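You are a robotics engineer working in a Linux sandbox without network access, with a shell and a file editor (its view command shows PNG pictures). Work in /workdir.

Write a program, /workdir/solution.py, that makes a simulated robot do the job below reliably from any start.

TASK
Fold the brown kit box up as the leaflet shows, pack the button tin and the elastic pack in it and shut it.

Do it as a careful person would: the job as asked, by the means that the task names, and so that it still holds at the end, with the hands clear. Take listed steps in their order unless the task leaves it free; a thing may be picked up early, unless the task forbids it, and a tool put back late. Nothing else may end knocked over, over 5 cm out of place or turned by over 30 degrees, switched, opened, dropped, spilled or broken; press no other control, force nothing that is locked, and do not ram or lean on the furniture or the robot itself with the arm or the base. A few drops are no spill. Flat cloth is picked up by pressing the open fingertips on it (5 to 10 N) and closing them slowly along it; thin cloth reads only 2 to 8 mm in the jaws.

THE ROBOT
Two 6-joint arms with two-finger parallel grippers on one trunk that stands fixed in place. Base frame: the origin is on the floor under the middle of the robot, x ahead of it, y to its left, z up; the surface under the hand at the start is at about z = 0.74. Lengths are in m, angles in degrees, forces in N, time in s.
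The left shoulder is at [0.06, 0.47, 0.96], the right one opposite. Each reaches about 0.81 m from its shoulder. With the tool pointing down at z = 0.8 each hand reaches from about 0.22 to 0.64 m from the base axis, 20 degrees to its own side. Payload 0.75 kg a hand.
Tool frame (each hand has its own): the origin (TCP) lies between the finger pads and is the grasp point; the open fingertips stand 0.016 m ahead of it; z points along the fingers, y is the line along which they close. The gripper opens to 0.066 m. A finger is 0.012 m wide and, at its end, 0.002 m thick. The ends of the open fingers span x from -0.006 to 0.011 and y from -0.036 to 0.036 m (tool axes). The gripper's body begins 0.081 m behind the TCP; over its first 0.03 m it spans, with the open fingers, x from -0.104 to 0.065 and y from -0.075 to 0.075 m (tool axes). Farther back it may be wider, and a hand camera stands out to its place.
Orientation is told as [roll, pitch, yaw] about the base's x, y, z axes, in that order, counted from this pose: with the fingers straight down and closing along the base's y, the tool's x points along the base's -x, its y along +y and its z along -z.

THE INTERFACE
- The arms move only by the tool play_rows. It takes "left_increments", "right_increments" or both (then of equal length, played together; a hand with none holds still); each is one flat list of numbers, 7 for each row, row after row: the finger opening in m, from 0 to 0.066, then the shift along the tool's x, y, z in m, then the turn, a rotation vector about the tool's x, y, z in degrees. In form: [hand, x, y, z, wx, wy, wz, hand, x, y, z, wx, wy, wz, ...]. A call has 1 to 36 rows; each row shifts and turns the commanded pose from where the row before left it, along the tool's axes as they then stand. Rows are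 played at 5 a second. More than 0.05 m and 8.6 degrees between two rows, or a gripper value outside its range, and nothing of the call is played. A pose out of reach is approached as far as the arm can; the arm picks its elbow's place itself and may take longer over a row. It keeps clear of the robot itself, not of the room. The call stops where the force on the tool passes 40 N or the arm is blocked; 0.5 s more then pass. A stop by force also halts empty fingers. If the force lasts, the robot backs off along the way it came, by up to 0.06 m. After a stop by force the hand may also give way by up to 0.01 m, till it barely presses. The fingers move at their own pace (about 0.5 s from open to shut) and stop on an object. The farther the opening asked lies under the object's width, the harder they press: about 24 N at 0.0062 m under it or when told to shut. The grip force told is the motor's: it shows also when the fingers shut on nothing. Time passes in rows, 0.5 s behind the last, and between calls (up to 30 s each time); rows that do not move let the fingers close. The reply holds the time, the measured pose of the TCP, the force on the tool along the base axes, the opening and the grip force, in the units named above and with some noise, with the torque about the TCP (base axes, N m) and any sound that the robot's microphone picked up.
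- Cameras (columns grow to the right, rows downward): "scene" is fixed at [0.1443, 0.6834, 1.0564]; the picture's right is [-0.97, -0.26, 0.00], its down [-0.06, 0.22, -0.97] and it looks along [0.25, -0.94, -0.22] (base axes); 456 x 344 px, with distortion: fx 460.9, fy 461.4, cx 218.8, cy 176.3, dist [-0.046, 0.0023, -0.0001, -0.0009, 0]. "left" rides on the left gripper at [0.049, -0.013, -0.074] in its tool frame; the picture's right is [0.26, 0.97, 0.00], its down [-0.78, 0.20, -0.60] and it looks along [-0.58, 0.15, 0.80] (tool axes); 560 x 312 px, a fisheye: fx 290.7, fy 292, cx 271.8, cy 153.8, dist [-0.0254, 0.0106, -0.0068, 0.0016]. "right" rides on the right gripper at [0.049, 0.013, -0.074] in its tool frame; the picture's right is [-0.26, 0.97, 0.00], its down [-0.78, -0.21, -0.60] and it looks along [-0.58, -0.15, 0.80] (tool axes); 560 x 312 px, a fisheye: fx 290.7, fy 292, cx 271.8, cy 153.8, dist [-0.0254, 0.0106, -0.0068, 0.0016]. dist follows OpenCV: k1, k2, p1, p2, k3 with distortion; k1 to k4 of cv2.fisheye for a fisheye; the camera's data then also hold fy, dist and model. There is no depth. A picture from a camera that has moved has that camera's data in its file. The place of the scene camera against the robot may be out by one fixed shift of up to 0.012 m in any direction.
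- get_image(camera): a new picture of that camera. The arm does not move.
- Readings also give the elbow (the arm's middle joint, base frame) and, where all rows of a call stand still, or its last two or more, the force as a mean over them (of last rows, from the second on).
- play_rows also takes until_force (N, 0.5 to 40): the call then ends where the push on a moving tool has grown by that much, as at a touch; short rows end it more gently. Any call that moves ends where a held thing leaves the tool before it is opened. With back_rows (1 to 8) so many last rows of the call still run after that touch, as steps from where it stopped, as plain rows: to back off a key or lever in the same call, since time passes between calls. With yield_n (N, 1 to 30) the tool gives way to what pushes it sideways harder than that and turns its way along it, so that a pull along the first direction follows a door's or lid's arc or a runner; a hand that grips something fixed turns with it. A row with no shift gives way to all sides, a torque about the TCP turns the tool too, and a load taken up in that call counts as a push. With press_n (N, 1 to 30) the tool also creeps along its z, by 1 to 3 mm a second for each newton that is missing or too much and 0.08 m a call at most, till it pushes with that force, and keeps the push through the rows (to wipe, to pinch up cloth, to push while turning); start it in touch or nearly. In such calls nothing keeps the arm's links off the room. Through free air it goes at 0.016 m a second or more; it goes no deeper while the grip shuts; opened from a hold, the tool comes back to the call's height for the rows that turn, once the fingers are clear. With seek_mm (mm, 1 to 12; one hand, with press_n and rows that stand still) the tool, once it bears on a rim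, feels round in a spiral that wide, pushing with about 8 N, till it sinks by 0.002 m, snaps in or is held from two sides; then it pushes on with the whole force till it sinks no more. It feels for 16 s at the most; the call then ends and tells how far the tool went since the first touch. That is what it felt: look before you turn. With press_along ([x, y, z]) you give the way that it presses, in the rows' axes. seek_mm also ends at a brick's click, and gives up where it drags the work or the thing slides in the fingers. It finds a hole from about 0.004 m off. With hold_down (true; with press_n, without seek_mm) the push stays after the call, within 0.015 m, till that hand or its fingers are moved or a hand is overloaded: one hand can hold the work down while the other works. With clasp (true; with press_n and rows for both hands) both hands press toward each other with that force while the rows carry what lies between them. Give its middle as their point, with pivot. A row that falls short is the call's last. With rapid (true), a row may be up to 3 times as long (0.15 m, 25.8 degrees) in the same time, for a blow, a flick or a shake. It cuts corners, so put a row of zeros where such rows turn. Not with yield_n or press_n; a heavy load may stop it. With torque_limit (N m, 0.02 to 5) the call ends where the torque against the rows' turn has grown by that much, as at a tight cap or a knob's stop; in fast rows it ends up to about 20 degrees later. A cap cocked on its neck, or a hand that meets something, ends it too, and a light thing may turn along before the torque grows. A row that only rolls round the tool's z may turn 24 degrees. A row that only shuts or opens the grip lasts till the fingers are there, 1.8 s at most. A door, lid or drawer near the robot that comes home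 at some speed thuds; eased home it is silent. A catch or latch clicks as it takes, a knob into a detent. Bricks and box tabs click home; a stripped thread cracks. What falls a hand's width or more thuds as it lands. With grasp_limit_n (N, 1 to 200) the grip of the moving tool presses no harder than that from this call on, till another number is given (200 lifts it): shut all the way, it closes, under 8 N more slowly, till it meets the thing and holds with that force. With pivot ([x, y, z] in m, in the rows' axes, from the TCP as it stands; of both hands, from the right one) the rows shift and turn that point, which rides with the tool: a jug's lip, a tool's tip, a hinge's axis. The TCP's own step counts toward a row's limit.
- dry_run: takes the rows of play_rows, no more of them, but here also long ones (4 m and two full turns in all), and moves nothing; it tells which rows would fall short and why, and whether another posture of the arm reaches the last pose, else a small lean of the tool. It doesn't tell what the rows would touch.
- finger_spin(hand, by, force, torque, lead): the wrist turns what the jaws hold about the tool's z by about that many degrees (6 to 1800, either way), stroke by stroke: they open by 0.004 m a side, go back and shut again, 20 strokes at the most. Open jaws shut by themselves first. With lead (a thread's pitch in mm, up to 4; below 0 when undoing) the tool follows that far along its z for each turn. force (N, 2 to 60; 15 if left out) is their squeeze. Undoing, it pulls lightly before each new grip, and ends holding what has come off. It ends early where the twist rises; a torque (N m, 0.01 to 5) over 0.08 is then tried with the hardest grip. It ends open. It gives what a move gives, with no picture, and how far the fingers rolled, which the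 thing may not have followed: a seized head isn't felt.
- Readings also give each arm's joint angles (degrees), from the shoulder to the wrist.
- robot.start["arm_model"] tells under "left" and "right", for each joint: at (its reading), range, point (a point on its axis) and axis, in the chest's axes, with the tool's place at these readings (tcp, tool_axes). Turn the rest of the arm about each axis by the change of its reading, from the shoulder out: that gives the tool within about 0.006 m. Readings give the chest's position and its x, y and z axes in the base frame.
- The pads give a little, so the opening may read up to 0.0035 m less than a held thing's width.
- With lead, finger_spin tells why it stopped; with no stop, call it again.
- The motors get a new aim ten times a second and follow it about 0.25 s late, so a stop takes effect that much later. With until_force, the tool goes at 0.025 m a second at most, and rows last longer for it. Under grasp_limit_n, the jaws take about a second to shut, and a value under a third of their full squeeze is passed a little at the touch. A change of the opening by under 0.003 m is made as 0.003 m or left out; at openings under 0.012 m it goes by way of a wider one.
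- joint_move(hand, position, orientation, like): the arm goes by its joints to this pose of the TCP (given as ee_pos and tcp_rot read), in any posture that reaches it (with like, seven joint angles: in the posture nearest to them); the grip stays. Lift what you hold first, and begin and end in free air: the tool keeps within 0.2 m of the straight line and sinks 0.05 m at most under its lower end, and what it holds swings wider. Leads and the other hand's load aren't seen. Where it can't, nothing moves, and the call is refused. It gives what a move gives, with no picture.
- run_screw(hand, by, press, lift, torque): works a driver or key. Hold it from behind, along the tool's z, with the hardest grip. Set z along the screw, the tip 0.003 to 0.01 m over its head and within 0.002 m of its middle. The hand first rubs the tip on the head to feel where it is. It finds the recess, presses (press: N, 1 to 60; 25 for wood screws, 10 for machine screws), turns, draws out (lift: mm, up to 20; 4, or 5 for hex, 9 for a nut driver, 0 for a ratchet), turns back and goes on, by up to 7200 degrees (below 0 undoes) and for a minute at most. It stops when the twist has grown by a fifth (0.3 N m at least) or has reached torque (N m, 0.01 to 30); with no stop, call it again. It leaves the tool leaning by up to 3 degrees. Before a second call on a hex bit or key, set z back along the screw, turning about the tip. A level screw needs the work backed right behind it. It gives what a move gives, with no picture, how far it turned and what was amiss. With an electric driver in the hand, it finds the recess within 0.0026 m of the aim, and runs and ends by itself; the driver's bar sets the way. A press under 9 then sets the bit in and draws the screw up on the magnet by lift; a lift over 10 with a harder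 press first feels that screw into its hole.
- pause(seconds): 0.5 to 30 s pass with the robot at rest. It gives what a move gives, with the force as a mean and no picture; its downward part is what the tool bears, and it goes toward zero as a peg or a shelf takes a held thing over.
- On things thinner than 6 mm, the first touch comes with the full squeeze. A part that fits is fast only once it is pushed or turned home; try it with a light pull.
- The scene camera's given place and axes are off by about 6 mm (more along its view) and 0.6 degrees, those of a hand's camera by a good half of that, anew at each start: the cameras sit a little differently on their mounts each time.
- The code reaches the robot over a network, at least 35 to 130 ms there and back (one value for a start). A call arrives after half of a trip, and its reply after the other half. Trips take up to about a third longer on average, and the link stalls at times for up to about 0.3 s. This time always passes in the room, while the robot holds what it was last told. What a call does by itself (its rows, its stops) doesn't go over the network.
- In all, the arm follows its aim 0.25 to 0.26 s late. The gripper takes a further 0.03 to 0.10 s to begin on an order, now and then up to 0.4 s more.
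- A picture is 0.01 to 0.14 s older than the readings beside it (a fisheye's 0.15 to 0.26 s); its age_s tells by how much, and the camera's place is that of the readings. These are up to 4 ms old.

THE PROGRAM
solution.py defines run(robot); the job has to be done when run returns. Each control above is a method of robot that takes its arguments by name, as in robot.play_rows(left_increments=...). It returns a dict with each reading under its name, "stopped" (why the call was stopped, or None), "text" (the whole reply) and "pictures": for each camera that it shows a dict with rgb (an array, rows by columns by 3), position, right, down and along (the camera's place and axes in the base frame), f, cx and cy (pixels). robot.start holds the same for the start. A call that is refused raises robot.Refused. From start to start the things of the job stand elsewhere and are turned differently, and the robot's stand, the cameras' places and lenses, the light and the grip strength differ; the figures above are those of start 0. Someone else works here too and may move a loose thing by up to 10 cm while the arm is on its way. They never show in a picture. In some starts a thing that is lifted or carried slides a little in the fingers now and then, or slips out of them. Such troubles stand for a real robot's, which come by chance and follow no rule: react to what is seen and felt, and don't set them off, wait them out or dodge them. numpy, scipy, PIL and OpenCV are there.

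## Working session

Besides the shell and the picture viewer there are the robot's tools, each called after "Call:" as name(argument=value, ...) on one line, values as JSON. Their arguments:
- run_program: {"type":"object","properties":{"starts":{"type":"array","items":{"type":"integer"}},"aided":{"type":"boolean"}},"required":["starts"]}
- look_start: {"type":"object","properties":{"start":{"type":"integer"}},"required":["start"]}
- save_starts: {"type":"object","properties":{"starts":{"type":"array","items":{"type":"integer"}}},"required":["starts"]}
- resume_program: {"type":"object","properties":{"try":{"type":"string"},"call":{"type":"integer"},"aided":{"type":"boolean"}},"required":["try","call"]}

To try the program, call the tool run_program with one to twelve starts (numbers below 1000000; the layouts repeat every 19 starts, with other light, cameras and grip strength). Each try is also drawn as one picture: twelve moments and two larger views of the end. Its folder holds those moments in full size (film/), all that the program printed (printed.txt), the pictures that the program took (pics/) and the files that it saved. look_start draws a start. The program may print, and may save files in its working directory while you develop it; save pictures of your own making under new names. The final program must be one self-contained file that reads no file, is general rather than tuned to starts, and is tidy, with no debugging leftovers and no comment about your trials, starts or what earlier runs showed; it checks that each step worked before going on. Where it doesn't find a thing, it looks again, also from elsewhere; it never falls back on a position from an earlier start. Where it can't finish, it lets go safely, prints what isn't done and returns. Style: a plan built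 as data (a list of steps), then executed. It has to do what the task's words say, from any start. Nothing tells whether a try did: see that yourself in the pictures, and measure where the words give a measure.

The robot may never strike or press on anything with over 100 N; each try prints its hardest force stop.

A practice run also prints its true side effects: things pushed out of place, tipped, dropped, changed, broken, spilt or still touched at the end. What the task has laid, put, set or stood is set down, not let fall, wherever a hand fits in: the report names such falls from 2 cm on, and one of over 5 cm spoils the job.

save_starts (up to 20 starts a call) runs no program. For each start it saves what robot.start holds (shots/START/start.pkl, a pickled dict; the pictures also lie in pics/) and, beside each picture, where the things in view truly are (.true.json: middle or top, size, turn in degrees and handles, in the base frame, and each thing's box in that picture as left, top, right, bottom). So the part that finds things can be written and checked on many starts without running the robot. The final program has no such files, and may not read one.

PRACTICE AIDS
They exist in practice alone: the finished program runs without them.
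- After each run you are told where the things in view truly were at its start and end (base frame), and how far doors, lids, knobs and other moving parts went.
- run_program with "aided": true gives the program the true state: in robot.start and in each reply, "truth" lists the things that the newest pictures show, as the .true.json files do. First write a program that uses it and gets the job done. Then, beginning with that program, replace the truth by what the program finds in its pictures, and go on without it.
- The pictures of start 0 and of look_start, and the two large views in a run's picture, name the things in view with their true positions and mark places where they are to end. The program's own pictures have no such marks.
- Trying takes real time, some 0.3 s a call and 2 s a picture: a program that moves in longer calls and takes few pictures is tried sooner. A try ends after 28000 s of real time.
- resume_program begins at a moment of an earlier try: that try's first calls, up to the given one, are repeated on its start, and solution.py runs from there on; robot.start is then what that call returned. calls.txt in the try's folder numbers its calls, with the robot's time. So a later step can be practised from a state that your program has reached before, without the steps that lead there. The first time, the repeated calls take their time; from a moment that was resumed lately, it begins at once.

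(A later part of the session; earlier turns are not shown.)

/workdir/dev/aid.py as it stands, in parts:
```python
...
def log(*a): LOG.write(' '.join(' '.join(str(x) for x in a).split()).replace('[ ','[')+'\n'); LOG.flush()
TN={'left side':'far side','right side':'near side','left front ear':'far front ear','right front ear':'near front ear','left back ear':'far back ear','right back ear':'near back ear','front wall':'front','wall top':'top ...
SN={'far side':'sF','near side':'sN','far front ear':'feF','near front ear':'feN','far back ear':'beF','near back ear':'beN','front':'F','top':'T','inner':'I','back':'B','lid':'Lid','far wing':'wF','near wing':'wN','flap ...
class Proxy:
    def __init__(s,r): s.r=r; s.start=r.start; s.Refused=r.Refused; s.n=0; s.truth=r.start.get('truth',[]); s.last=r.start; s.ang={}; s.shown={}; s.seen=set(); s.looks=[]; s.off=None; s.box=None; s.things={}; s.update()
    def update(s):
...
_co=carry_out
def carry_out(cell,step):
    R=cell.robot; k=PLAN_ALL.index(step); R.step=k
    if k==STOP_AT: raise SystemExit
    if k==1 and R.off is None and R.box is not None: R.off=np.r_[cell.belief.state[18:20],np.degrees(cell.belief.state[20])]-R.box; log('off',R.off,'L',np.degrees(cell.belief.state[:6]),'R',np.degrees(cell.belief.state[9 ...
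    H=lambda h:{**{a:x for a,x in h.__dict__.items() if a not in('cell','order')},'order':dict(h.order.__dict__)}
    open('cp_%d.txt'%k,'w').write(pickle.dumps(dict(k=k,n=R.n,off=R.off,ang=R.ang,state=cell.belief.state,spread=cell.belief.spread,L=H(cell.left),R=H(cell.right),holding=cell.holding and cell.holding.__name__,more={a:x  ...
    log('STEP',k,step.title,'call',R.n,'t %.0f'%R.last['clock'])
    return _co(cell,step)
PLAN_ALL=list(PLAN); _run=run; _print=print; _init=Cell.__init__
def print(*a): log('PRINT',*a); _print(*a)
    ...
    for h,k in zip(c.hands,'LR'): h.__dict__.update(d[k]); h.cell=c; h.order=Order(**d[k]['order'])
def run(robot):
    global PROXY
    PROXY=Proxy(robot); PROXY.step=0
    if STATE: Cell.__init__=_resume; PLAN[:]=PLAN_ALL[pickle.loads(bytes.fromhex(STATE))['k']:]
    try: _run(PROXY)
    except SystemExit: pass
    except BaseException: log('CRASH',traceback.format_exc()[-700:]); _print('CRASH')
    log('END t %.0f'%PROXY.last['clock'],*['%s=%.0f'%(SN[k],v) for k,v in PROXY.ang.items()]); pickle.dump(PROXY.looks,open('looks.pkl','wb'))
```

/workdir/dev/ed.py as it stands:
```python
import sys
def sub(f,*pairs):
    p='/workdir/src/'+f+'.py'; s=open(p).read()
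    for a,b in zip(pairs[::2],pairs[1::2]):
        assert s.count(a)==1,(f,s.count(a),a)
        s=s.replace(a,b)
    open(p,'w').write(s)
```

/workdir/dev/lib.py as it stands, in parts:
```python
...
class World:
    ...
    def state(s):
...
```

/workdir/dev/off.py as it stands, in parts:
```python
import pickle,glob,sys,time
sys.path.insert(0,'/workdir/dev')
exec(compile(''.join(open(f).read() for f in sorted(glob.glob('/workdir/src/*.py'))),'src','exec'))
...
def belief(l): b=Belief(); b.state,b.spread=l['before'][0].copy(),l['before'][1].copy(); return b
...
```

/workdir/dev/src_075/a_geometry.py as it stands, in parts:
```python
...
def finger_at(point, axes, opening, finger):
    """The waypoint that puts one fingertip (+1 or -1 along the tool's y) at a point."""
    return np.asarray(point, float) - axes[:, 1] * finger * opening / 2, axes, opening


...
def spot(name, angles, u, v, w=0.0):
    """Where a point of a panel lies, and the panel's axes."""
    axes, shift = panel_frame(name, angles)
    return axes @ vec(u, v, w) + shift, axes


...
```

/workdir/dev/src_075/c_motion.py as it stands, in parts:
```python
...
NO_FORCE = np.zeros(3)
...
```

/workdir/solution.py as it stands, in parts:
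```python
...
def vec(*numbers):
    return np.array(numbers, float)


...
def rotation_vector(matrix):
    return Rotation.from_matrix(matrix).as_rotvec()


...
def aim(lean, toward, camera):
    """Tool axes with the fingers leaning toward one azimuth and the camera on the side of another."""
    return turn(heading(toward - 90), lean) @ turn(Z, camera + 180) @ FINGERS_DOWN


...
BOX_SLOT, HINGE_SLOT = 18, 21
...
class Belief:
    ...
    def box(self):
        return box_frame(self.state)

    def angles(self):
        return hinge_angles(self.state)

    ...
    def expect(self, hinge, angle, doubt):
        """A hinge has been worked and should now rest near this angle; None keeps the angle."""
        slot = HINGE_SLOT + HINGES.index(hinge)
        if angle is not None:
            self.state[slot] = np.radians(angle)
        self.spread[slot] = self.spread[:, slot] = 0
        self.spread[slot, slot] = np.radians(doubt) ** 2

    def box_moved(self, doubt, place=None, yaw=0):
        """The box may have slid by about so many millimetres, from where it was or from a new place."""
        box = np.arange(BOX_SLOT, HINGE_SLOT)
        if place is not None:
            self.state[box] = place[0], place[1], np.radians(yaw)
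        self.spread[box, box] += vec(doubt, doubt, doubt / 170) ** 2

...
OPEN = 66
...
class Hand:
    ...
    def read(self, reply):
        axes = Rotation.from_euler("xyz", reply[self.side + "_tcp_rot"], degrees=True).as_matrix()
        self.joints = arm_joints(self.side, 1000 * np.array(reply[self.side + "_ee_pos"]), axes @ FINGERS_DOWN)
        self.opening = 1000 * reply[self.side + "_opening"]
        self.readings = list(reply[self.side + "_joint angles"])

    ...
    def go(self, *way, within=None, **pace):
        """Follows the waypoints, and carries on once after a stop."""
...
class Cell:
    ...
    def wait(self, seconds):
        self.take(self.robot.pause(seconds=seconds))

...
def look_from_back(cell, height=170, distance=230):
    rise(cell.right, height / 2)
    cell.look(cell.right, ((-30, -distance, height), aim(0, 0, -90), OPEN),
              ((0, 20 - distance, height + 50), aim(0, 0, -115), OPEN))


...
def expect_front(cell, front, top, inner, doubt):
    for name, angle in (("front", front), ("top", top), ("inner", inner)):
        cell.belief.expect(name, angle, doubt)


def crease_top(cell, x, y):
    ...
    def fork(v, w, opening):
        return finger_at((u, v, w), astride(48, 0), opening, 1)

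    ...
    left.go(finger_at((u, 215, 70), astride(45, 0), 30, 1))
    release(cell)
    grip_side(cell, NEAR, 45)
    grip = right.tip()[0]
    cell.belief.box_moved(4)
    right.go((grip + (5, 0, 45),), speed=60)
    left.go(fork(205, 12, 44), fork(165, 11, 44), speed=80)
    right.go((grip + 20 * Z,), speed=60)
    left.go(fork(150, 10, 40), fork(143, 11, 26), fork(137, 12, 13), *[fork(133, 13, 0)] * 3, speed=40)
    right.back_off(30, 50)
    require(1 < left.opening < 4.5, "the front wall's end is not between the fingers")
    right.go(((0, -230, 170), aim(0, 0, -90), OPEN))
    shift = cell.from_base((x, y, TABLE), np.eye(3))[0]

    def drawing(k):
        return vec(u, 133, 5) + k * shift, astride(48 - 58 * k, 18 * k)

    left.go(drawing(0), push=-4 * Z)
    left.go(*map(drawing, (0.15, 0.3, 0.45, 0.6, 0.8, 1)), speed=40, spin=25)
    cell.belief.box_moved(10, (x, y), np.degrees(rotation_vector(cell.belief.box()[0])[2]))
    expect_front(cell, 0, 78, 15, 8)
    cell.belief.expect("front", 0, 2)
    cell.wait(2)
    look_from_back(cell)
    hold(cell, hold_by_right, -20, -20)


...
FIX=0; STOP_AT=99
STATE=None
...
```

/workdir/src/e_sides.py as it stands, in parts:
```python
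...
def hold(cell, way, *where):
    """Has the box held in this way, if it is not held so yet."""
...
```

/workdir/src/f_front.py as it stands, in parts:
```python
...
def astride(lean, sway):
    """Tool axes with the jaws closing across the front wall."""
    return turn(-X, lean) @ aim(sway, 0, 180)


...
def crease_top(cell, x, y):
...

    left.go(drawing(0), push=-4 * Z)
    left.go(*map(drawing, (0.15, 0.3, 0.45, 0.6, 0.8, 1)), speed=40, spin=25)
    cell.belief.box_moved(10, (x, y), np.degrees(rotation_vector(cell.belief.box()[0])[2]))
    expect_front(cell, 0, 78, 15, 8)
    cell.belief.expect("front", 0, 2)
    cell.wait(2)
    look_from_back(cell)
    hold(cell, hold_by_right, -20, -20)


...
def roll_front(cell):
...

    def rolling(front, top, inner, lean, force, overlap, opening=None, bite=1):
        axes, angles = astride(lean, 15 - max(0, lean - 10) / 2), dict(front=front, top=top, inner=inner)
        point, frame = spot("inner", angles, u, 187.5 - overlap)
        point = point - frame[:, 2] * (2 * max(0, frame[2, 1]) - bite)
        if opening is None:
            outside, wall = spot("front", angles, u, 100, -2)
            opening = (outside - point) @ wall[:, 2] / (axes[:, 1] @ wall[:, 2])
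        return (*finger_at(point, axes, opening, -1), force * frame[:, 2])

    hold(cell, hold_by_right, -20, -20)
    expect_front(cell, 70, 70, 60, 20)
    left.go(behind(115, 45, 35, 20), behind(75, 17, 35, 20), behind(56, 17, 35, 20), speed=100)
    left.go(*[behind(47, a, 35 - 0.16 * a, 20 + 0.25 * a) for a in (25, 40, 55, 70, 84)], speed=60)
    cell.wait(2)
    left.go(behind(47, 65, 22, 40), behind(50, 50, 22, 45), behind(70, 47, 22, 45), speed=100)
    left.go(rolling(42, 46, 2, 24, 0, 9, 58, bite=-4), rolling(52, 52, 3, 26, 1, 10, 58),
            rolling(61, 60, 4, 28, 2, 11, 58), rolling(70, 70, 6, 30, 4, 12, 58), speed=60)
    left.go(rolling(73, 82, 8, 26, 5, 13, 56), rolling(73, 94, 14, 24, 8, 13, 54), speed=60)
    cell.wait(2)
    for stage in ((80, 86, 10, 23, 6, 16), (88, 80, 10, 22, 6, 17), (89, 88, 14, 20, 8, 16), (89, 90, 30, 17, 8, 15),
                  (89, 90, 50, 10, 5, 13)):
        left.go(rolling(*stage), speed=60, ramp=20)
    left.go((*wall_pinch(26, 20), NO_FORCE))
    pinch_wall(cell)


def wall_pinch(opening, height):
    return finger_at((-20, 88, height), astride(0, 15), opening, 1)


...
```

```bash
cd /workdir && python3 - <<'E'
import sys; sys.path.insert(0,'/workdir/dev')
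from ed import sub
sub('f_front','''    left.go(fork(150, 10, 40), fork(143, 11, 26), fork(137, 12, 13), *[fork(133, 13, 0)] * 3, speed=40)
''','''    left.go(fork(143, 10, 42), fork(134, 11, 26), fork(127, 12, 13), *[fork(123, 13, 0)] * 3, speed=40)
''','''    right.go(((0, -230, 170), aim(0, 0, -90), OPEN))
    shift''','''    cell.belief.box_moved(4, cell.belief.box()[1] + cell.belief.box()[0] @ (-4, -9, 0), cell.belief.yaw())
    right.go(((0, -230, 170), aim(0, 0, -90), OPEN))
    shift''','''        return vec(u, 133, 5) + k * shift''','''        return vec(u + 4, 133, 6) + k * shift''',
'''    cell.belief.box_moved(10, (x, y), np.degrees(rotation_vector(cell.belief.box()[0])[2]))
    expect_front(cell, 0, 78, 15, 8)
    cell.belief.expect("front", 0, 2)
    cell.wait(2)
    look_from_back(cell)
''','''    cell.belief.box_moved(8, (x, y), cell.belief.yaw())
''')
sub('b_sight2','''    def angles(self):''','''    def yaw(self):
        return np.degrees(self.state[BOX_SLOT + 2])

    def angles(self):''')
p='dev/aid.py'; s=open(p).read()
s=s.replace("dict(k=k,n=R.n,","dict(k=k,clock=R.last['clock'],n=R.n,")
s=s.replace("def run(robot):\n    global PROXY\n","def run(robot):\n    global PROXY,STATE\n    if STATE: STATE=min(STATE,key=lambda h:(lambda d:abs(d['L']['readings'][0]-robot.start['left_joint angles'][0])+np.abs(np.subtract(d['R']['readings'],robot.start['right_joint angles'])).sum()+np.abs(np.subtract(d['L']['readings'],robot.start['left_joint angles'])).sum())(pickle.loads(bytes.fromhex(h))))\n")
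open(p,'w').write(s)
E
cat > dev/b.sh <<'E'
#!/bin/bash
# b.sh FIX STOP_AT [step run_dir...] : build solution.py with the development aid
cd /workdir; F=$1; S=$2; K=$3; shift 3 2>/dev/null
{ cat $(ls src/*.py | LC_ALL=C sort); echo "FIX=$F; STOP_AT=$S"; if [ -n "$K" ]; then echo "STATE=["; for r in "$@"; do echo "'$(cat runs/$r/cp_$K.txt)',"; done; echo "]"; else echo "STATE=None"; fi; cat dev/aid.py; } > solution.py
[ -n "$K" ] && for r in "$@"; do echo $r $(grep "^STEP $K " runs/$r/log.txt); done; python3 -c "compile(open('solution.py').read(),'s','exec')"
E
cat > dev/s.sh <<'E'
#!/bin/bash
# s.sh RUNDIR FROM TO [width] : log lines of steps FROM..TO
awk -v a=$2 -v b=$3 '/^STEP/{p=($2>=a && $2<=b)} p' /workdir/runs/$1*/log.txt | sed -E 's/^ *([a-z_]{1,6})[a-z_]*:[0-9]*([0-9][0-9]) /\1\2 /' | cut -c1-${4:-140}
E
chmod +x dev/s.sh; dev/b.sh 0 15 11 077_start0 077_start5 077_start8; dev/s.sh 077_start8 12 13 | head -40
```

```text
077_start0 STEP 11 crease the top of the front wall call 225 t 322
077_start5 STEP 11 crease the top of the front wall call 272 t 359
077_start8 STEP 11 crease the top of the front wall call 225 t 306
STEP 12 raise the front wall call 263 t 358
raise_65 l [-37 137 5] e [0 0 0] f [0 -1 2] g2.1
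raise_71 l [-37 118 41] e [-1 6 -1] f [-5 17 3] g2.3 F=51 T=46 I=-1
wait
raise_73 l [-37 143 90] e [-1 2 -4] f [4 -12 -4] g30.3 F=25 T=53
look_f91 l [-26 212 168] e [-1 2 -2] f [4 -7 -2] g66.0
LOOK 21 l ok 260 287 err [1.8 -0.7 -0.2] F 28/25~2 I 5/0~6 T 46/53~6
STEP 13 roll the front wall over the ears call 274 t 372
roll_f96 l [-19 148 14] e [1 -1 2] f [-5 7 4] g19.8
roll_f97 l [-17 116 38] e [3 6 -3] f [-6 13 -1] g40.0 F=79 feF=87 I=1 feN=88
wait
roll_f99 l [-20 158 42] e [0 2 -3] f [6 -9 -4] g45.1 F=42 feF=84 feN=84
roll_f00 l [-20 98 56] e [0 1 -1] f [-4 10 4] g58.1 F=62 T=77 I=4
roll_f02 l [-20 84 45] e [0 -3 6] f [-2 4 10] g53.7 sF=83 F=68 feF=98 T=89 I=9 feN=92
wait
roll_f06 l [-19 80 46] e [1 2 0] f [-4 10 8] g41.9 F=73 feF=102 feN=98
roll_f06 l [-20 76 45] e [0 3 -1] f [-4 11 9] g41.9 sF=85 F=79 feF=106 T=86 feN=105
roll_f06 l [-19 73 45] e [1 2 6] f [-3 8 14] g42.1 F=82 feF=110 feN=109
roll_f06 l [-19 71 44] e [1 -1 13] f [-3 6 16] g41.9 F=84 feF=113 sN=86 T=81 I=13 feN=112
roll_f06 l [-19 70 45] e [1 -5 20] f [-4 6 17] g36.7 sF=88 F=89 feF=90 sN=88 T=78 I=18 feN=118
roll_f07 l [-19 67 46] e [1 -8 26] f [-9 19 18] g35.1 F=91 feF=103 feN=121
pinch_18 l [-18 67 47] e [2 -4 30] f [-4 9 25] g35.4
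pinch_19 l [-18 67 46] e [2 -6 39] f [-8 12 30] g35.2 sN=90
pinch_21 l [-17 67 46] e [3 -9 40] f [-2 0 30] g33.9
pinch_21 l [-17 68 46] e [3 -11 40] f [-1 -3 28] g31.7
pinch_21 l [-17 69 46] e [3 -12 40] f [-2 -4 29] g30.6
pinch_22 l [-17 70 46] e [3 -14 40] f [-2 -5 29] g29.5
PRINT roll the front wall over the ears: the front wall is not rolled over
clear_08 r [-14 -20 3] e [1 2 1] f [-2 -1 3] g0.0 sN=92 I=19 feN=119
clear_09 r [-16 -42 29] e [0 0 -1] f [4 4 -7] g14.0 T=80
clear_10 r [-14 -42 120] e [2 0 0] f [0 0 -6] g14.0
clear_11 r [1 -260 201] e [1 0 1] f [0 1 -4] g14.0 feN=117
clear_08 l [-15 69 52] e [1 -2 6] f [2 -6 -1] g0.0 box 345 -156 -1 feF=90 T=68 I=7 feN=90
clear_09 l [-26 73 81] e [0 2 -4] f [7 -18 -3] g14.0 box 345 -191 0 F=52 feF=86 T=54
clear_10 l [-26 72 116] e [0 1 -4] f [1 -2 -5] g14.0
clear_11 l [0 231 198] e [0 1 -2] f [6 -10 -1] g14.0
press_99 r [-18 -18 15] e [2 2 0] f [-5 -2 4] g0.0
press_00 r [-19 -18 2] e [1 2 -1] f [-6 -6 26] g0.0 feN=88
press_02 r [-19 -18 2] e [1 2 0] f [-9 -8 28] g0.0
roll_f96 l [-19 147 13] e [1 -1 1] f [-5 7 3] g20.0
```

```bash
cd /workdir && dev/s.sh 077_start11 13 14 | cut -c6- | head -36; echo; dev/s.sh 076 13 13 | cut -c6- | sed -n 2,15p
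```

```text
13 roll the front wall over the ears call 275 t 352
f96 l [-19 148 14] e [1 0 2] f [-6 7 4] g20.0
f97 l [-16 116 38] e [4 6 -3] f [-5 13 1] g40.3 feN=88 F=80 feF=87

f99 l [-22 155 42] e [-2 0 -3] f [6 -9 -5] g45.5 feN=83 F=42 feF=84
f00 l [-20 96 57] e [0 0 0] f [-5 8 3] g58.5 feN=85 F=64 I=4 T=75
f02 l [-20 89 40] e [0 2 1] f [-3 8 9] g53.3 sN=90 feN=88 F=61 I=9 T=100 sF=90 feF=92

f06 l [-19 84 42] e [1 6 -5] f [-6 13 5] g40.6 feN=95 F=68 T=98 feF=101
f06 l [-19 79 41] e [1 7 -5] f [-5 13 6] g40.3 feN=89 F=74 I=8 feF=102
f06 l [-19 78 40] e [1 6 1] f [-6 13 14] g40.0 feN=94 F=76 I=11 T=94 feF=105
f06 l [-19 75 39] e [1 3 8] f [-1 2 16] g39.5 feN=98 F=79 I=16 T=92 sF=92 feF=108
f06 l [-19 75 41] e [1 0 17] f [-6 10 17] g37.7 feN=89 F=81 I=23 T=85
f07 l [-17 71 42] e [3 -4 22] f [-4 7 18] g31.2 F=89 I=48 T=64
_18 l [-18 70 26] e [2 -1 9] f [-7 18 6] g33.0 I=38 T=94 sF=90 feF=90
stopped in row 3 (left hand): the held thing left the tool; the comman
stopped in row 3 (left hand): the held thing left the tool; the commanded pose is now the measured one
_19 l [-21 73 2] e [-1 0 -5] f [0 1 5] g29.1 I=59 T=98
_21 l [-21 75 2] e [-1 -1 -4] f [8 -20 -2] g25.2 I=65 T=95
_21 l [-21 77 3] e [-1 -2 -3] f [6 -18 0] g19.8 I=84 T=82
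stopped in row 2 (left hand): the held thing left the tool; the comman
stopped in row 2 (left hand): the held thing left the tool; the commanded pose is now the measured one
 heard: click, click
_21 l [-22 83 2] e [-2 2 -4] f [1 -4 -3] g12.7 box 350 -145 0 I=99
_22 l [-23 84 2] e [-3 0 -4] f [7 -19 0] g8.3
_25 l [-23 85 2] e [0 1 0] f [-4 11 2] g14.3
_26 l [-23 82 17] e [-1 -1 -1] f [6 -14 -4] g14.3
_27 l [-23 83 18] e [-1 -1 -1] f [7 -17 1] g8.3
_29 l [-23 83 17] e [0 -1 2] f [5 -8 12] g8.3
_29 l [-23 83 17] e [0 -1 2] f [-2 8 19] g8.3
_29 l [-23 83 17] e [0 -1 2] f [4 -8 27] g8.3
_30 l [-23 83 17] e [0 -1 9] f [2 -4 32] g8.3
_32 l [-25 84 14] e [-2 1 -3] f [0 0 -5] g22.4 I=94 T=85
_33 l [-24 82 90] e [-1 -1 -2] f [-1 2 -4] g22.4
14 click the tabs home call 330 t 414
_42 l [-21 80 63] e [-1 0 1] f [-5 8 -2] g0.0

left joints allow a turn about the tool's z of: [170.0, -170.0]
f77 l [-20 149 13] e [0 1 1] f [-7 8 4] g19.9 box 342 -138 1 sN=84 F=21 feN=82 T=53 beN=83 sF=82 feF=81 beF=88 but[428 218 755 29 0] el
f78 l [-16 115 41] e [4 4 0] f [-4 12 3] g41.2 F=78 feN=88 T=56 feF=87

f80 l [-22 155 43] e [-2 0 -2] f [4 -9 -4] g45.1 F=41 feN=83 T=53 feF=81
f81 l [-21 95 56] e [-1 -1 -1] f [-4 8 3] g58.0 F=65 feN=85 T=75 I=4 feF=84
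f83 l [-21 89 39] e [-1 2 0] f [-4 9 8] g55.2 sN=90 F=63 feN=89 T=99 I=9 sF=90 feF=91

f87 l [-20 84 41] e [0 6 -6] f [-2 8 6] g41.8 F=67 feN=101 T=97 feF=104
f87 l [-20 79 40] e [0 7 -6] f [-6 14 5] g40.9 F=74 feN=89 feF=99
f87 l [-20 77 39] e [0 6 0] f [-5 13 14] g40.9 F=76 feN=96 T=94 I=12 feF=102
f87 l [-20 75 38] e [0 2 7] f [-4 10 16] g40.3 F=79 feN=100 T=90 I=17 sF=92 feF=106
f87 l [-20 75 38] e [0 0 14] f [-7 12 18] g37.0 F=82 feN=89 T=74 I=39
f88 l [-19 74 26] e [1 -1 6] f [-7 17 5] g26.5 F=90 T=86 I=55 sF=90 feF=90
```

```bash
cd /workdir && dev/s.sh 077_start8 2 2 | cut -c4-; for s in 0 8 11; do echo $s; for k in sF sN; do awk '/^STEP/{printf "|%s ",$2} {for(i=1;i<=NF;i++) if($i ~ /^'$k'=/) printf "%s ",substr($i,4)} /^STEP 14/{exit}' runs/077_start$s/log.txt; echo; done; done
```

```text
P 2 fold the far side up call 54 t 64
d_s37 r [130 -19 9] e [1 1 3] f [-8 -4 5] g46.1 sF=19
d_s42 r [44 -21 26] e [1 -1 3] f [6 -1 18] g46.4 box 331 -189 -2 sF=143 beF=-16 feF=-16
t sF=148 beF=-33 feF=-33
d_s45 r [94 -20 70] e [2 0 0] f [0 0 -5] g46.0 sF=88 beF=-15 feF=-15
k_f84 r [93 -20 85] e [1 0 0] f [0 0 -5] g46.0
k_f85 r [-30 -231 171] e [0 -1 1] f [7 2 0] g66.0
K 7 r ok 236 252 err [1.6 0.3 0.1]
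0
|0 |1 50 22 |2 16 143 149 88 |3 |4 |5 |6 |7 |8 82 |9 84 81 |10 |11 81 
|0 |1 |2 |3 |4 50 21 |5 18 147 153 91 |6 |7 86 |8 |9 |10 84 |11 86 77 83 83 
8
|0 |1 50 21 |2 19 143 148 88 |3 89 88 |4 |5 |6 |7 |8 81 |9 84 78 |10 |11 |12 |13 83 85 88 90 88 88 
|0 |1 |2 |3 |4 50 21 |5 18 148 152 91 |6 |7 86 |8 |9 |10 88 85 |11 87 77 84 |12 |13 86 88 90 92 90 89 
11
|0 |1 51 22 |2 18 143 148 88 |3 |4 |5 |6 90 88 |7 |8 81 |9 |10 |11 |12 |13 90 92 90 |14 
|0 |1 |2 |3 |4 50 21 |5 18 147 152 90 |6 |7 85 |8 |9 |10 88 85 |11 87 77 83 |12 |13 90 |14 
```

```bash
cd /workdir
python3 - <<'E'
p='/workdir/src/f_front.py'; s=open(p).read()
a=s.index("    def rolling(front"); b=s.index("    hold(cell, hold_by_right, -20, -20)\n    expect_front(cell, 70")
s=s[:a]+'''    def on_inner(angles, overlap, bite):
        point, frame = spot("inner", angles, u, 187.5 - overlap)
        return point - frame[:, 2] * (2 * max(0, frame[2, 1]) - bite), frame[:, 2]

    def leaning(lean):
        return astride(lean, 15 - max(0, lean - 10) / 2)

    def pressing(front, top, inner, lean, force, overlap, bite=1):
        point, normal = on_inner(dict(front=front, top=top, inner=inner), overlap, bite)
        return (*finger_at(point, leaning(lean), 58, -1), force * normal)

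    def rolling(front, top, inner, force, backing, bite=1):
        angles = dict(front=front, top=top, inner=inner)
        point, normal = on_inner(angles, 14, bite)
        outside, wall = spot("front", angles, u, 126, -1)
        gap = outside - point
        axes = leaning(max(10, np.degrees(np.arctan2(-gap[2], gap[1]))))
        opening = gap @ wall[:, 2] / (axes[:, 1] @ wall[:, 2])
        return (*finger_at(point, axes, opening, -1), force * normal + backing * wall[:, 2])

'''+s[b:]
a=s.index("    left.go(rolling(42, 46"); b=s.index("    left.go((*wall_pinch(26, 20), NO_FORCE))")
s=s[:a]+'''    left.go(pressing(42, 46, 2, 24, 0, 9, bite=-4), pressing(52, 52, 3, 26, 1, 10),
            pressing(61, 60, 4, 28, 2, 11), pressing(68, 70, 6, 30, 4, 12), speed=60)
    left.go(pressing(68, 86, 8, 26, 7, 13), pressing(66, 104, 12, 24, 11, 13), speed=60)
    cell.wait(2)
    left.go(pressing(64, 85, 8, 26, 4, 13), pressing(60, 64, 4, 30, 0, 13), speed=60)
    for stage in ((72, 62, 4, 0, 4), (84, 62, 4, 0, 8), (92, 62, 4, 0, 10), (91, 76, 6, 4, 9), (91, 92, 10, 9, 6),
                  (91, 98, 20, 13, 4), (91, 97, 38, 13, 3), (91, 95, 52, 9, 3)):
        left.go(rolling(*stage), speed=60, ramp=20)
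'''+s[b:]
open(p,'w').write(s)
E
dev/b.sh 0 15 11 077_start0 077_start5 077_start8
```

```text
077_start0 STEP 11 crease the top of the front wall call 225 t 322
077_start5 STEP 11 crease the top of the front wall call 272 t 359
077_start8 STEP 11 crease the top of the front wall call 225 t 306
```

Call:
resume_program(try="077_start0", call=225, aided=true)

```text
start 0: the program ran to its end; ended at 603 s after 221 calls; force stops 0; side effects: none; picture: runs/078_start0/film.png
truly, at the start (base frame, m): brown kit box middle [0.327, -0.231, 0.741], turned 178.0 degrees; button tin middle [0.308, 0.124, 0.755], turned -98.0 degrees; brown kit box inside top [0.327, -0.232, 0.743], turned 178.0 degrees; elastic pack middle [0.39, 0.106, 0.755], turned -107.0 degrees; brown kit box left side middle [0.448, -0.234, 0.741], turned to 0.0 degrees (shut 90.0, open 0.0); brown kit box back wall middle [0.324, -0.342, 0.741], turned to -0.0 degrees (shut 90.0, open 0.0); brown kit box front wall middle [0.33, -0.12, 0.741], turned to -0.0 degrees (shut 90.0, open 0.0); brown kit box left back ear middle [0.445, -0.345, 0.741], turned to 0.0 degrees (shut 90.0, open 0.0); brown kit box left front ear middle [0.451, -0.122, 0.741], turned to -0.0 degrees (shut 90.0, open 0.0); notions tray middle [0.349, 0.115, 0.746], turned -102.0 degrees; brown kit box wall top middle [0.331, -0.092, 0.741], turned to -0.0 degrees (shut 90.0, open 0.0); brown kit box right side middle [0.206, -0.227, 0.741], turned to 0.0 degrees (shut 90.0, open 0.0); brown kit box inner wall middle [0.332, -0.064, 0.741], turned to -0.0 degrees (shut 90.0, open 0.0); brown kit box right back ear middle [0.203, -0.338, 0.741], turned to 0.0 degrees (shut 90.0, open 0.0); brown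 kit box right front ear middle [0.21, -0.115, 0.741], turned to -0.0 degrees (shut 90.0, open 0.0); brown kit box lid middle [0.321, -0.448, 0.741], turned to 0.0 degrees (shut 90.0, open 0.0)
truly, at the end (base frame, m): brown kit box middle [0.342, -0.189, 0.742], turned -177.0 degrees; button tin middle [0.308, 0.124, 0.755], turned -98.0 degrees; brown kit box inside top [0.342, -0.191, 0.743], turned -177.0 degrees; elastic pack middle [0.39, 0.106, 0.755], turned -107.0 degrees; brown kit box lid middle [0.352, -0.406, 0.741], turned to 0.1 degrees (shut 90.0, open 0.0); notions tray middle [0.349, 0.115, 0.746], turned -102.0 degrees; brown kit box inner wall middle [0.336, -0.047, 0.782], turned to 1.4 degrees (shut 90.0, open 0.0); brown kit box left back ear middle [0.417, -0.27, 0.769], turned to 87.4 degrees (shut 90.0, open 0.0); brown kit box back wall middle [0.347, -0.3, 0.742], turned to -0.1 degrees (shut 90.0, open 0.0); brown kit box right back ear middle [0.277, -0.275, 0.766], turned to 89.8 degrees (shut 90.0, open 0.0); brown kit box left lid wing middle [0.463, -0.404, 0.742], turned to 0.7 degrees (shut 90.0, open 0.0); brown kit box lid flap middle [0.357, -0.507, 0.742], turned to 0.0 degrees (shut 90.0, open 0.0); brown kit box right lid wing middle [0.241, -0.414, 0.742], turned to 0.7 degrees (shut 90.0, open 0.0); brown kit box wall top middle [0.336, -0.054, 0.755], turned to 63.2 degrees (shut 90.0, open 0.0); brown kit box front wall middle [0.337, -0.078, 0.747], turned to 12.1 degrees (shut 90.0, open 0.0); brown kit box left front ear middle [0.408, -0.099, 0.769], turned to 82.6 degrees (shut 90.0, open 0.0)
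truly, parts that move: brown kit box left side turns from 90 (shut) to 0 (open) degrees: 0 at the start, 0 to 148.8 on the way, 84.3 at the end; brown kit box back wall turns from 90 (shut) to 0 (open) degrees: -0 at the start, -0.4 to 1.8 on the way, -0.1 at the end; brown kit box front wall turns from 90 (shut) to 0 (open) degrees: -0 at the start, -0 to 86.4 on the way, 12.1 at the end; brown kit box left back ear turns from 90 (shut) to 0 (open) degrees: 0 at the start, -36.4 to 151.1 on the way, 87.4 at the end; brown kit box left front ear turns from 90 (shut) to 0 (open) degrees: -0 at the start, -36.4 to 145.6 on the way, 82.6 at the end; brown kit box wall top turns from 90 (shut) to 0 (open) degrees: -0 at the start, -0 to 114.8 on the way, 63.2 at the end; brown kit box right side turns from 90 (shut) to 0 (open) degrees: 0 at the start, 0 to 152.9 on the way, 90.2 at the end; brown kit box inner wall turns from 90 (shut) to 0 (open) degrees: -0 at the start, -4.7 to 10.2 on the way, 1.4 at the end
roll the front wall over the ears: the front wall is not rolled over
roll the front wall over the ears: the front wall is not rolled over
roll the front wall over the ears: the front wall is not rolled over
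Not done: roll the front wall over the ears; click the tabs home; raise the back wall; fold the near wing in; fold the far wing in; fold the flap in; draw the box within the left hand's reach; pack the button tin; pack the elastic pack; shut the lid
```

```bash
cd /workdir; dev/s.sh 078 11 14 | sed -n '8,70p' | cut -c3-
```

```text
leas29 r [1 -48 3] e [3 3 1] f [-2 -1 6] g0.0
leas33 r [-1 -51 81] e [1 1 -1] f [0 0 -6] g0.0
ip_s58 r [-99 44 31] e [0 -1 -1] f [0 0 5] g2.1 box 373 -188 2 sN=87
ease42 r [-96 44 74] e [-2 1 -2] f [-1 0 -6] g2.1 tilt 11 sN=77
ease43 l [-42 151 28] e [3 1 0] f [-5 9 4] g43.8 tilt 11
ease44 r [-98 44 52] e [0 1 1] f [3 2 3] g2.1 tilt 5 F=7 T=3 sN=83 I=3
ease45 l [-38 125 17] e [7 2 4] f [-4 10 8] g3.0 box 368 -199 -2 tilt 4 F=11 T=28
ease46 r [-103 39 96] e [-1 0 -1] f [-1 -1 -6] g30.3 tilt 2 B=2
ease49 r [0 -230 170] e [0 0 0] f [0 1 -5] g66.0 box 367 -201 -2 tilt 2
ease55 l [-37 133 6] e [4 0 0] f [-3 3 5] g2.7 box 365 -200 -2 B=0
ease56 l [-61 189 7] e [0 -2 1] f [-2 11 5] g2.4 box 350 -143 2 tilt 3 F=4 T=90 I=4
ess_02 r [-20 -19 15] e [0 1 0] f [-3 -3 4] g0.0 tilt 3
ess_03 r [-20 -18 3] e [0 2 0] f [-5 -5 24] g0.0 F=6
ess_05 r [-20 -18 2] e [0 2 0] f [-6 -6 27] g0.0
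EP 12 raise the front wall call 257 t 366
ise_65 l [-41 132 5] e [0 0 0] f [1 1 2] g2.4
ise_71 l [-40 116 37] e [1 4 -6] f [-5 16 -4] g2.4 F=47 T=47 I=1
it
ise_73 l [-41 141 91] e [0 0 -3] f [4 -13 -3] g30.3 F=22 T=51
ok_f94 l [-26 211 168] e [-1 1 -2] f [6 -11 1] g66.0
OK 1 l ok 252 291 err [-3.4 -1.3 -0.5] I 6/1~5 T 44/51~5
EP 13 roll the front wall over the ears call 268 t 379
ll_f07 l [-19 148 13] e [1 0 1] f [-6 8 3] g20.1
ll_f08 l [-17 117 37] e [3 6 -4] f [-5 14 2] g40.8 F=79 feF=87 feN=88
it
ll_f10 l [-21 156 42] e [-1 0 -2] f [5 -9 -3] g44.7 F=42 feF=83 feN=86
ll_f11 l [-20 100 58] e [0 1 0] f [-5 9 4] g57.6 F=63 T=74 I=4
ll_f13 l [-21 96 39] e [-1 2 3] f [-3 9 15] g58.5 sF=90 F=57 feF=91 T=101 sN=90 I=10 feN=91
it feF=96 feN=96
ll_f15 l [-20 115 59] e [0 1 -2] f [5 -8 -4] g57.6 sF=88 F=52 feF=86 T=73 I=4 feN=88
ll_f18 l [-18 83 70] e [2 -6 13] f [1 -1 7] g45.6 F=67 T=84 I=2
ll_f18 l [-18 70 68] e [2 -6 12] f [0 4 -2] g46.2 sF=87 F=75 feF=88 T=80
ll_f18 l [-18 59 67] e [2 -10 13] f [-4 12 4] g46.5 F=84 T=74 feN=89
ll_f18 l [-18 56 61] e [2 -13 12] f [-2 11 5] g43.2 F=86 feF=90 T=78
ll_f18 l [-18 59 53] e [2 -10 13] f [-1 7 13] g42.3 sF=90 F=80 T=97 I=4
ll_f18 l [-18 61 53] e [2 -9 21] f [5 -14 23] g39.0
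ll_f18 l [-17 66 51] e [3 -7 26] f [1 -8 26] g30.3 F=78
ll_f18 l [-18 69 51] e [2 -7 30] f [0 -5 19] g26.4
ll_f19 l [-17 67 49] e [3 -8 29] f [-9 20 21] g26.7 feN=91
nch_30 l [-17 63 49] e [3 -8 32] f [-9 18 21] g35.4
nch_31 l [-17 62 49] e [3 -11 42] f [-4 3 30] g31.8 F=80 feF=98 feN=100
nch_33 l [-17 62 48] e [3 -14 42] f [1 -9 28] g24.6 F=84 feF=104 feN=107
nch_33 l [-17 65 48] e [3 -14 42] f [1 -8 28] g18.6
nch_33 l [-17 67 48] e [3 -14 42] f [1 -7 28] g13.5 feF=102
nch_34 l [-16 70 47] e [4 -14 41] f [0 -6 29] g0.0 F=86 feF=92 T=96
INT roll the front wall over the ears: the front wall is not rolled over
ear_20 r [-15 -14 3] e [1 2 1] f [-5 -5 6] g0.0 feF=89
ear_21 r [-19 -35 29] e [-1 1 -1] f [4 4 -7] g14.1 beN=86
ear_22 r [-19 -35 119] e [-2 1 -1] f [-1 -2 -6] g14.1
ear_23 r [-1 -260 200] e [-1 0 0] f [-5 0 -3] g14.1 box 352 -142 2
ear_20 l [-16 68 52] e [0 -1 4] f [2 -4 -2] g0.0 T=86 feN=90
ear_21 l [-26 72 81] e [0 2 -4] f [5 -15 -3] g14.1 box 349 -172 4 sF=88 F=55 feF=86 T=61 I=2
ear_22 l [-27 71 117] e [-1 0 -3] f [0 2 -4] g14.1 F=49 T=58
ear_23 l [-1 232 200] e [-1 2 0] f [4 -6 0] g14.1
ess_02 r [-20 -20 14] e [0 0 -1] f [-4 -4 5] g0.0
ess_03 r [-19 -18 2] e [1 2 -1] f [-4 -6 23] g0.0 sN=92 beN=92
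ess_05 r [-19 -18 2] e [1 2 0] f [-5 -7 27] g0.0
ll_f07 l [-19 149 14] e [1 0 2] f [-6 8 4] g20.1
ll_f08 l [-19 111 43] e [1 0 2] f [-5 11 2] g40.8
it
ll_f10 l [-21 156 43] e [-1 1 -2] f [4 -10 -5] g44.7
ll_f11 l [-21 101 57] e [-1 1 -1] f [-5 9 3] g57.6 F=52
ll_f13 l [-21 107 25] e [-1 12 -11] f [-5 11 8] g57.9 sF=91 F=32 T=114 I=6
```

```bash
cd /workdir && python3 - <<'E'
import sys; sys.path.insert(0,'/workdir/dev')
from ed import sub
sub('f_front','''    left.go(pressing(64, 85, 8, 26, 4, 13), pressing(60, 64, 4, 30, 0, 13), speed=60)
    for stage in ((72, 62, 4, 0, 4), (84, 62, 4, 0, 8), (92, 62, 4, 0, 10), (91, 76, 6, 4, 9), (91, 92, 10, 9, 6),
''','''    left.go(pressing(58, 85, 8, 34, 4, 13), pressing(48, 68, 4, 46, 0, 13), speed=60)
    for stage in ((48, 68, 4, 0, 0), (66, 68, 4, 0, 4), (82, 66, 4, 0, 8), (92, 66, 4, 0, 10), (91, 78, 6, 4, 9), (91, 92, 10, 9, 6),
''','spot("front", angles, u, 126, -1)','spot("front", angles, u, 122, -1)')
p='dev/aid.py'; s=open(p).read()
s=s.replace("    return _co(cell,step)","    if ONCE: step=replace(step,tries=1)\n    return _co(cell,step)").replace("PLAN_ALL=list","import os; ONCE=STATE is not None\nPLAN_ALL=list")
open(p,'w').write(s)
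E
dev/b.sh 0 15 13 078_start0
```

```text
078_start0 STEP 13 roll the front wall over the ears call 268 t 379
```

Call:
resume_program(try="078_start0", call=268, aided=true)

```text
start 0: the program ran to its end; ended at 450 s after 58 calls; force stops 0; side effects: none; picture: runs/079_start0/film.png
truly, at the start (base frame, m): brown kit box middle [0.327, -0.231, 0.741], turned 178.0 degrees; button tin middle [0.308, 0.124, 0.755], turned -98.0 degrees; brown kit box inside top [0.327, -0.232, 0.743], turned 178.0 degrees; elastic pack middle [0.39, 0.106, 0.755], turned -107.0 degrees; brown kit box left side middle [0.448, -0.234, 0.741], turned to 0.0 degrees (shut 90.0, open 0.0); brown kit box back wall middle [0.324, -0.342, 0.741], turned to -0.0 degrees (shut 90.0, open 0.0); brown kit box front wall middle [0.33, -0.12, 0.741], turned to -0.0 degrees (shut 90.0, open 0.0); brown kit box left back ear middle [0.445, -0.345, 0.741], turned to 0.0 degrees (shut 90.0, open 0.0); brown kit box left front ear middle [0.451, -0.122, 0.741], turned to -0.0 degrees (shut 90.0, open 0.0); notions tray middle [0.349, 0.115, 0.746], turned -102.0 degrees; brown kit box wall top middle [0.331, -0.092, 0.741], turned to -0.0 degrees (shut 90.0, open 0.0); brown kit box right side middle [0.206, -0.227, 0.741], turned to 0.0 degrees (shut 90.0, open 0.0); brown kit box inner wall middle [0.332, -0.064, 0.741], turned to -0.0 degrees (shut 90.0, open 0.0); brown kit box right back ear middle [0.203, -0.338, 0.741], turned to 0.0 degrees (shut 90.0, open 0.0); brown kit box right front ear middle [0.21, -0.115, 0.741], turned to -0.0 degrees (shut 90.0, open 0.0); brown kit box lid middle [0.321, -0.448, 0.741], turned to 0.0 degrees (shut 90.0, open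 0.0)
truly, at the end (base frame, m): brown kit box middle [0.349, -0.171, 0.741], turned -176.0 degrees; button tin middle [0.308, 0.123, 0.755], turned -98.0 degrees; brown kit box inside top [0.35, -0.172, 0.743], turned -176.0 degrees; elastic pack middle [0.405, 0.088, 0.755], turned -110.0 degrees; brown kit box inner wall middle [0.341, -0.057, 0.805], turned to 4.6 degrees (shut 90.0, open 0.0); brown kit box lid middle [0.366, -0.387, 0.741], turned to -0.0 degrees (shut 90.0, open 0.0); notions tray middle [0.349, 0.114, 0.746], turned -102.0 degrees; brown kit box wall top middle [0.34, -0.049, 0.779], turned to 58.3 degrees (shut 90.0, open 0.0); brown kit box lid flap middle [0.373, -0.488, 0.742], turned to 0.0 degrees (shut 90.0, open 0.0); brown kit box right lid wing middle [0.255, -0.399, 0.742], turned to 0.8 degrees (shut 90.0, open 0.0); brown kit box right back ear middle [0.287, -0.261, 0.766], turned to 85.5 degrees (shut 90.0, open 0.0); brown kit box back wall middle [0.358, -0.281, 0.741], turned to 0.0 degrees (shut 90.0, open 0.0); brown kit box left lid wing middle [0.476, -0.382, 0.742], turned to 0.8 degrees (shut 90.0, open 0.0); brown kit box left back ear middle [0.425, -0.249, 0.767], turned to 87.6 degrees (shut 90.0, open 0.0); brown kit box front wall middle [0.342, -0.066, 0.758], turned to 43.2 degrees (shut 90.0, open 0.0); brown kit box left front ear middle [0.411, -0.08, 0.767], turned to 84.9 degrees (shut 90.0, open 0.0)
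truly, parts that move: brown kit box left side turns from 90 (shut) to 0 (open) degrees: 0 at the start, 0 to 92.1 on the way, 88.3 at the end; brown kit box back wall turns from 90 (shut) to 0 (open) degrees: -0 at the start, -0.4 to 1.8 on the way, 0 at the end; brown kit box front wall turns from 90 (shut) to 0 (open) degrees: -0 at the start, -0 to 80.1 on the way, 43.2 at the end; brown kit box left back ear turns from 90 (shut) to 0 (open) degrees: 0 at the start, 0 to 88 on the way, 87.6 at the end; brown kit box left front ear turns from 90 (shut) to 0 (open) degrees: -0 at the start, -0 to 132.5 on the way, 84.9 at the end; brown kit box wall top turns from 90 (shut) to 0 (open) degrees: -0 at the start, -0 to 100.6 on the way, 58.3 at the end; brown kit box right side turns from 90 (shut) to 0 (open) degrees: 0 at the start, 0 to 92 on the way, 90.7 at the end; brown kit box inner wall turns from 90 (shut) to 0 (open) degrees: -0 at the start, -0 to 17.4 on the way, 4.6 at the end
roll the front wall over the ears: the front wall is not rolled over
Not done: roll the front wall over the ears; click the tabs home; raise the back wall; fold the near wing in; fold the far wing in; fold the flap in; draw the box within the left hand's reach; pack the button tin; pack the elastic pack; shut the lid
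```

```bash
cd /workdir; dev/s.sh 079 13 14 | sed -n '6,36p' | cut -c6-
```

```text
f10 l [-21 156 42] e [-1 1 -3] f [5 -9 -4] g44.7 F=42 feF=83 feN=86
f11 l [-20 100 58] e [0 1 1] f [-4 9 4] g57.6 F=63 T=72 I=4
f13 l [-20 96 38] e [0 2 3] f [-1 6 15] g58.2 sF=90 F=58 feF=92 T=100 sN=90 I=10 feN=92
feF=96 feN=96
f15 l [-20 123 50] e [0 0 -2] f [6 -8 -6] g57.6 sF=88 F=49 feF=86 T=66 I=3 feN=87
f18 l [-8 102 81] e [12 -5 32] f [-9 10 28] g46.8 F=58 T=58 ela[407 84 759 -109 7]
f18 l [-6 91 67] e [14 -1 14] f [8 -3 -2] g46.2 sF=87 F=52 T=99 I=4 ela[405 88 755 -110 0]
f18 l [-12 72 67] e [8 -5 14] f [2 3 -2] g46.5 F=65 T=94
f18 l [-13 58 66] e [7 -10 16] f [-4 10 4] g46.5 F=75 feF=92 T=89
f18 l [-14 57 61] e [6 -12 15] f [-1 9 7] g43.2 T=93
f18 l [-14 62 53] e [6 -7 13] f [0 7 13] g38.7 sF=90 F=69 feF=88 T=99
f18 l [-14 64 53] e [6 -7 21] f [7 -18 23] g38.4 F=67
f18 l [-14 68 51] e [6 -4 26] f [2 -8 27] g30.3
f18 l [-14 71 51] e [6 -4 30] f [-1 -1 19] g26.4 F=65
f19 l [-14 68 49] e [6 -7 29] f [-7 16 17] g27.3 F=67 feF=101 T=92 I=17 feN=101
_30 l [-13 65 49] e [7 -6 32] f [-8 20 20] g36.0 T=98 I=9
_31 l [-13 65 49] e [7 -8 42] f [-4 8 29] g31.8 F=69 feF=116 feN=116
_33 l [-13 65 49] e [7 -11 43] f [1 -8 30] g30.3
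_33 l [-13 68 49] e [7 -11 43] f [0 -7 27] g19.8 F=72 feF=122 T=95 I=12 feN=122
_33 l [-13 70 49] e [7 -12 43] f [1 -7 29] g14.1 feF=125 feN=125
_34 l [-12 72 48] e [8 -12 42] f [0 -6 28] g0.0 sF=92 F=78 feF=132 sN=92 I=9 feN=130
 roll the front wall over the ears: the front wall is not rolled over
right joints allow a turn about the tool's z of: [230.0, -110.0]
_20 r [-15 -14 3] e [1 1 1] f [-5 -6 9] g0.0
_21 r [-18 -35 28] e [0 1 -2] f [4 4 -7] g14.1 beN=86 feN=124
_22 r [-19 -36 119] e [-1 1 -1] f [1 -2 -6] g14.1 feN=120
_23 r [-1 -260 199] e [-1 0 -1] f [-3 0 -4] g14.1 feN=113
_20 l [-12 72 50] e [1 1 2] f [-1 2 -2] g0.0 box 352 -144 2 sF=89 F=74 feF=88 feN=89
_21 l [-22 76 82] e [0 2 -2] f [8 -17 -3] g14.1 box 349 -170 4 F=50 feF=86 T=63 I=5
_22 l [-23 75 118] e [-1 1 -2] f [0 1 -5] g14.1 F=43 T=58
_23 l [0 231 201] e [0 1 1] f [7 -12 1] g14.1
```

```bash
cd /workdir && python3 - <<'E'
import sys; sys.path.insert(0,'/workdir/dev')
from ed import sub
sub('f_front','''    left.go(pressing(58, 85, 8, 34, 4, 13), pressing(48, 68, 4, 46, 0, 13), speed=60)
    for stage in ((48, 68, 4, 0, 0), (66, 68, 4, 0, 4), (82, 66, 4, 0, 8), (92, 66, 4, 0, 10), (91, 78, 6, 4, 9), (91, 92, 10, 9, 6),
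''','''    left.go(pressing(58, 92, 8, 36, 6, 13), speed=60)
    for stage in ((60, 90, 7, 5, 1), (72, 82, 6, 3, 5), (83, 73, 5, 1, 8), (92, 68, 4, 0, 10), (91, 78, 6, 4, 9), (91, 92, 10, 9, 6),
''','leaning(max(10, np.degrees(np.arctan2(-gap[2], gap[1]))))','leaning(np.clip(np.degrees(np.arctan2(-gap[2], gap[1])), 10, 40))')
E
dev/b.sh 0 15 13 078_start0
```

```text
078_start0 STEP 13 roll the front wall over the ears call 268 t 379
```

Call:
resume_program(try="078_start0", call=268, aided=true)

```text
start 0: the program ran to its end; ended at 453 s after 62 calls; force stops 0; side effects: none; picture: runs/080_start0/film.png
truly, at the start (base frame, m): brown kit box middle [0.327, -0.231, 0.741], turned 178.0 degrees; button tin middle [0.308, 0.124, 0.755], turned -98.0 degrees; brown kit box inside top [0.327, -0.232, 0.743], turned 178.0 degrees; elastic pack middle [0.39, 0.106, 0.755], turned -107.0 degrees; brown kit box left side middle [0.448, -0.234, 0.741], turned to 0.0 degrees (shut 90.0, open 0.0); brown kit box back wall middle [0.324, -0.342, 0.741], turned to -0.0 degrees (shut 90.0, open 0.0); brown kit box front wall middle [0.33, -0.12, 0.741], turned to -0.0 degrees (shut 90.0, open 0.0); brown kit box left back ear middle [0.445, -0.345, 0.741], turned to 0.0 degrees (shut 90.0, open 0.0); brown kit box left front ear middle [0.451, -0.122, 0.741], turned to -0.0 degrees (shut 90.0, open 0.0); notions tray middle [0.349, 0.115, 0.746], turned -102.0 degrees; brown kit box wall top middle [0.331, -0.092, 0.741], turned to -0.0 degrees (shut 90.0, open 0.0); brown kit box right side middle [0.206, -0.227, 0.741], turned to 0.0 degrees (shut 90.0, open 0.0); brown kit box inner wall middle [0.332, -0.064, 0.741], turned to -0.0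 degrees (shut 90.0, open 0.0); brown kit box right back ear middle [0.203, -0.338, 0.741], turned to 0.0 degrees (shut 90.0, open 0.0); brown kit box right front ear middle [0.21, -0.115, 0.741], turned to -0.0 degrees (shut 90.0, open 0.0); brown kit box lid middle [0.321, -0.448, 0.741], turned to 0.0 degrees (shut 90.0, open 0.0)
truly, at the end (base frame, m): brown kit box middle [0.352, -0.14, 0.742], turned -178.0 degrees; button tin middle [0.308, 0.124, 0.755], turned -98.0 degrees; brown kit box inside top [0.353, -0.141, 0.743], turned -178.0 degrees; elastic pack middle [0.39, 0.106, 0.755], turned -107.0 degrees; notions tray middle [0.349, 0.115, 0.746], turned -102.0 degrees; brown kit box wall top middle [0.35, -0.056, 0.791], turned to 77.9 degrees (shut 90.0, open 0.0); brown kit box lid middle [0.36, -0.357, 0.741], turned to 0.1 degrees (shut 90.0, open 0.0); brown kit box lid flap middle [0.363, -0.458, 0.742], turned to 0.0 degrees (shut 90.0, open 0.0); brown kit box front wall middle [0.349, -0.053, 0.766], turned to 89.6 degrees (shut 90.0, open 0.0); brown kit box inner wall middle [0.35, -0.06, 0.768], turned to 101.1 degrees (shut 90.0, open 0.0); brown kit box right front ear middle [0.282, -0.058, 0.766], turned to 89.6 degrees (shut 90.0, open 0.0); brown kit box right lid wing middle [0.249, -0.364, 0.742], turned to 0.8 degrees (shut 90.0, open 0.0); brown kit box left front ear middle [0.417, -0.054, 0.766], turned to 89.6 degrees (shut 90.0, open 0.0); brown kit box left lid wing middle [0.471, -0.356, 0.742], turned to 0.8 degrees (shut 90.0, open 0.0); brown kit box back wall middle [0.356, -0.251, 0.742], turned to -0.2 degrees (shut 90.0, open 0.0); brown kit box right back ear middle [0.286, -0.227, 0.766], turned to 86.0 degrees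 (shut 90.0, open 0.0)
truly, parts that move: brown kit box left side turns from 90 (shut) to 0 (open) degrees: 0 at the start, 0 to 90.2 on the way, 89.9 at the end; brown kit box back wall turns from 90 (shut) to 0 (open) degrees: -0 at the start, -0.8 to 0.1 on the way, -0.2 at the end; brown kit box front wall turns from 90 (shut) to 0 (open) degrees: -0 at the start, -0 to 90.8 on the way, 89.6 at the end; brown kit box left back ear turns from 90 (shut) to 0 (open) degrees: 0 at the start, 0 to 87.8 on the way, 87.7 at the end; brown kit box left front ear turns from 90 (shut) to 0 (open) degrees: -0 at the start, -0 to 98.3 on the way, 89.6 at the end; brown kit box wall top turns from 90 (shut) to 0 (open) degrees: -0 at the start, -0 to 100.5 on the way, 77.9 at the end; brown kit box right side turns from 90 (shut) to 0 (open) degrees: 0 at the start, 0 to 90.4 on the way, 90 at the end; brown kit box inner wall turns from 90 (shut) to 0 (open) degrees: -0 at the start, -0 to 108.5 on the way, 101.1 at the end
roll the front wall over the ears: the front wall is not rolled over
Not done: roll the front wall over the ears; click the tabs home; raise the back wall; fold the near wing in; fold the far wing in; fold the flap in; draw the box within the left hand's reach; pack the button tin; pack the elastic pack; shut the lid
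```

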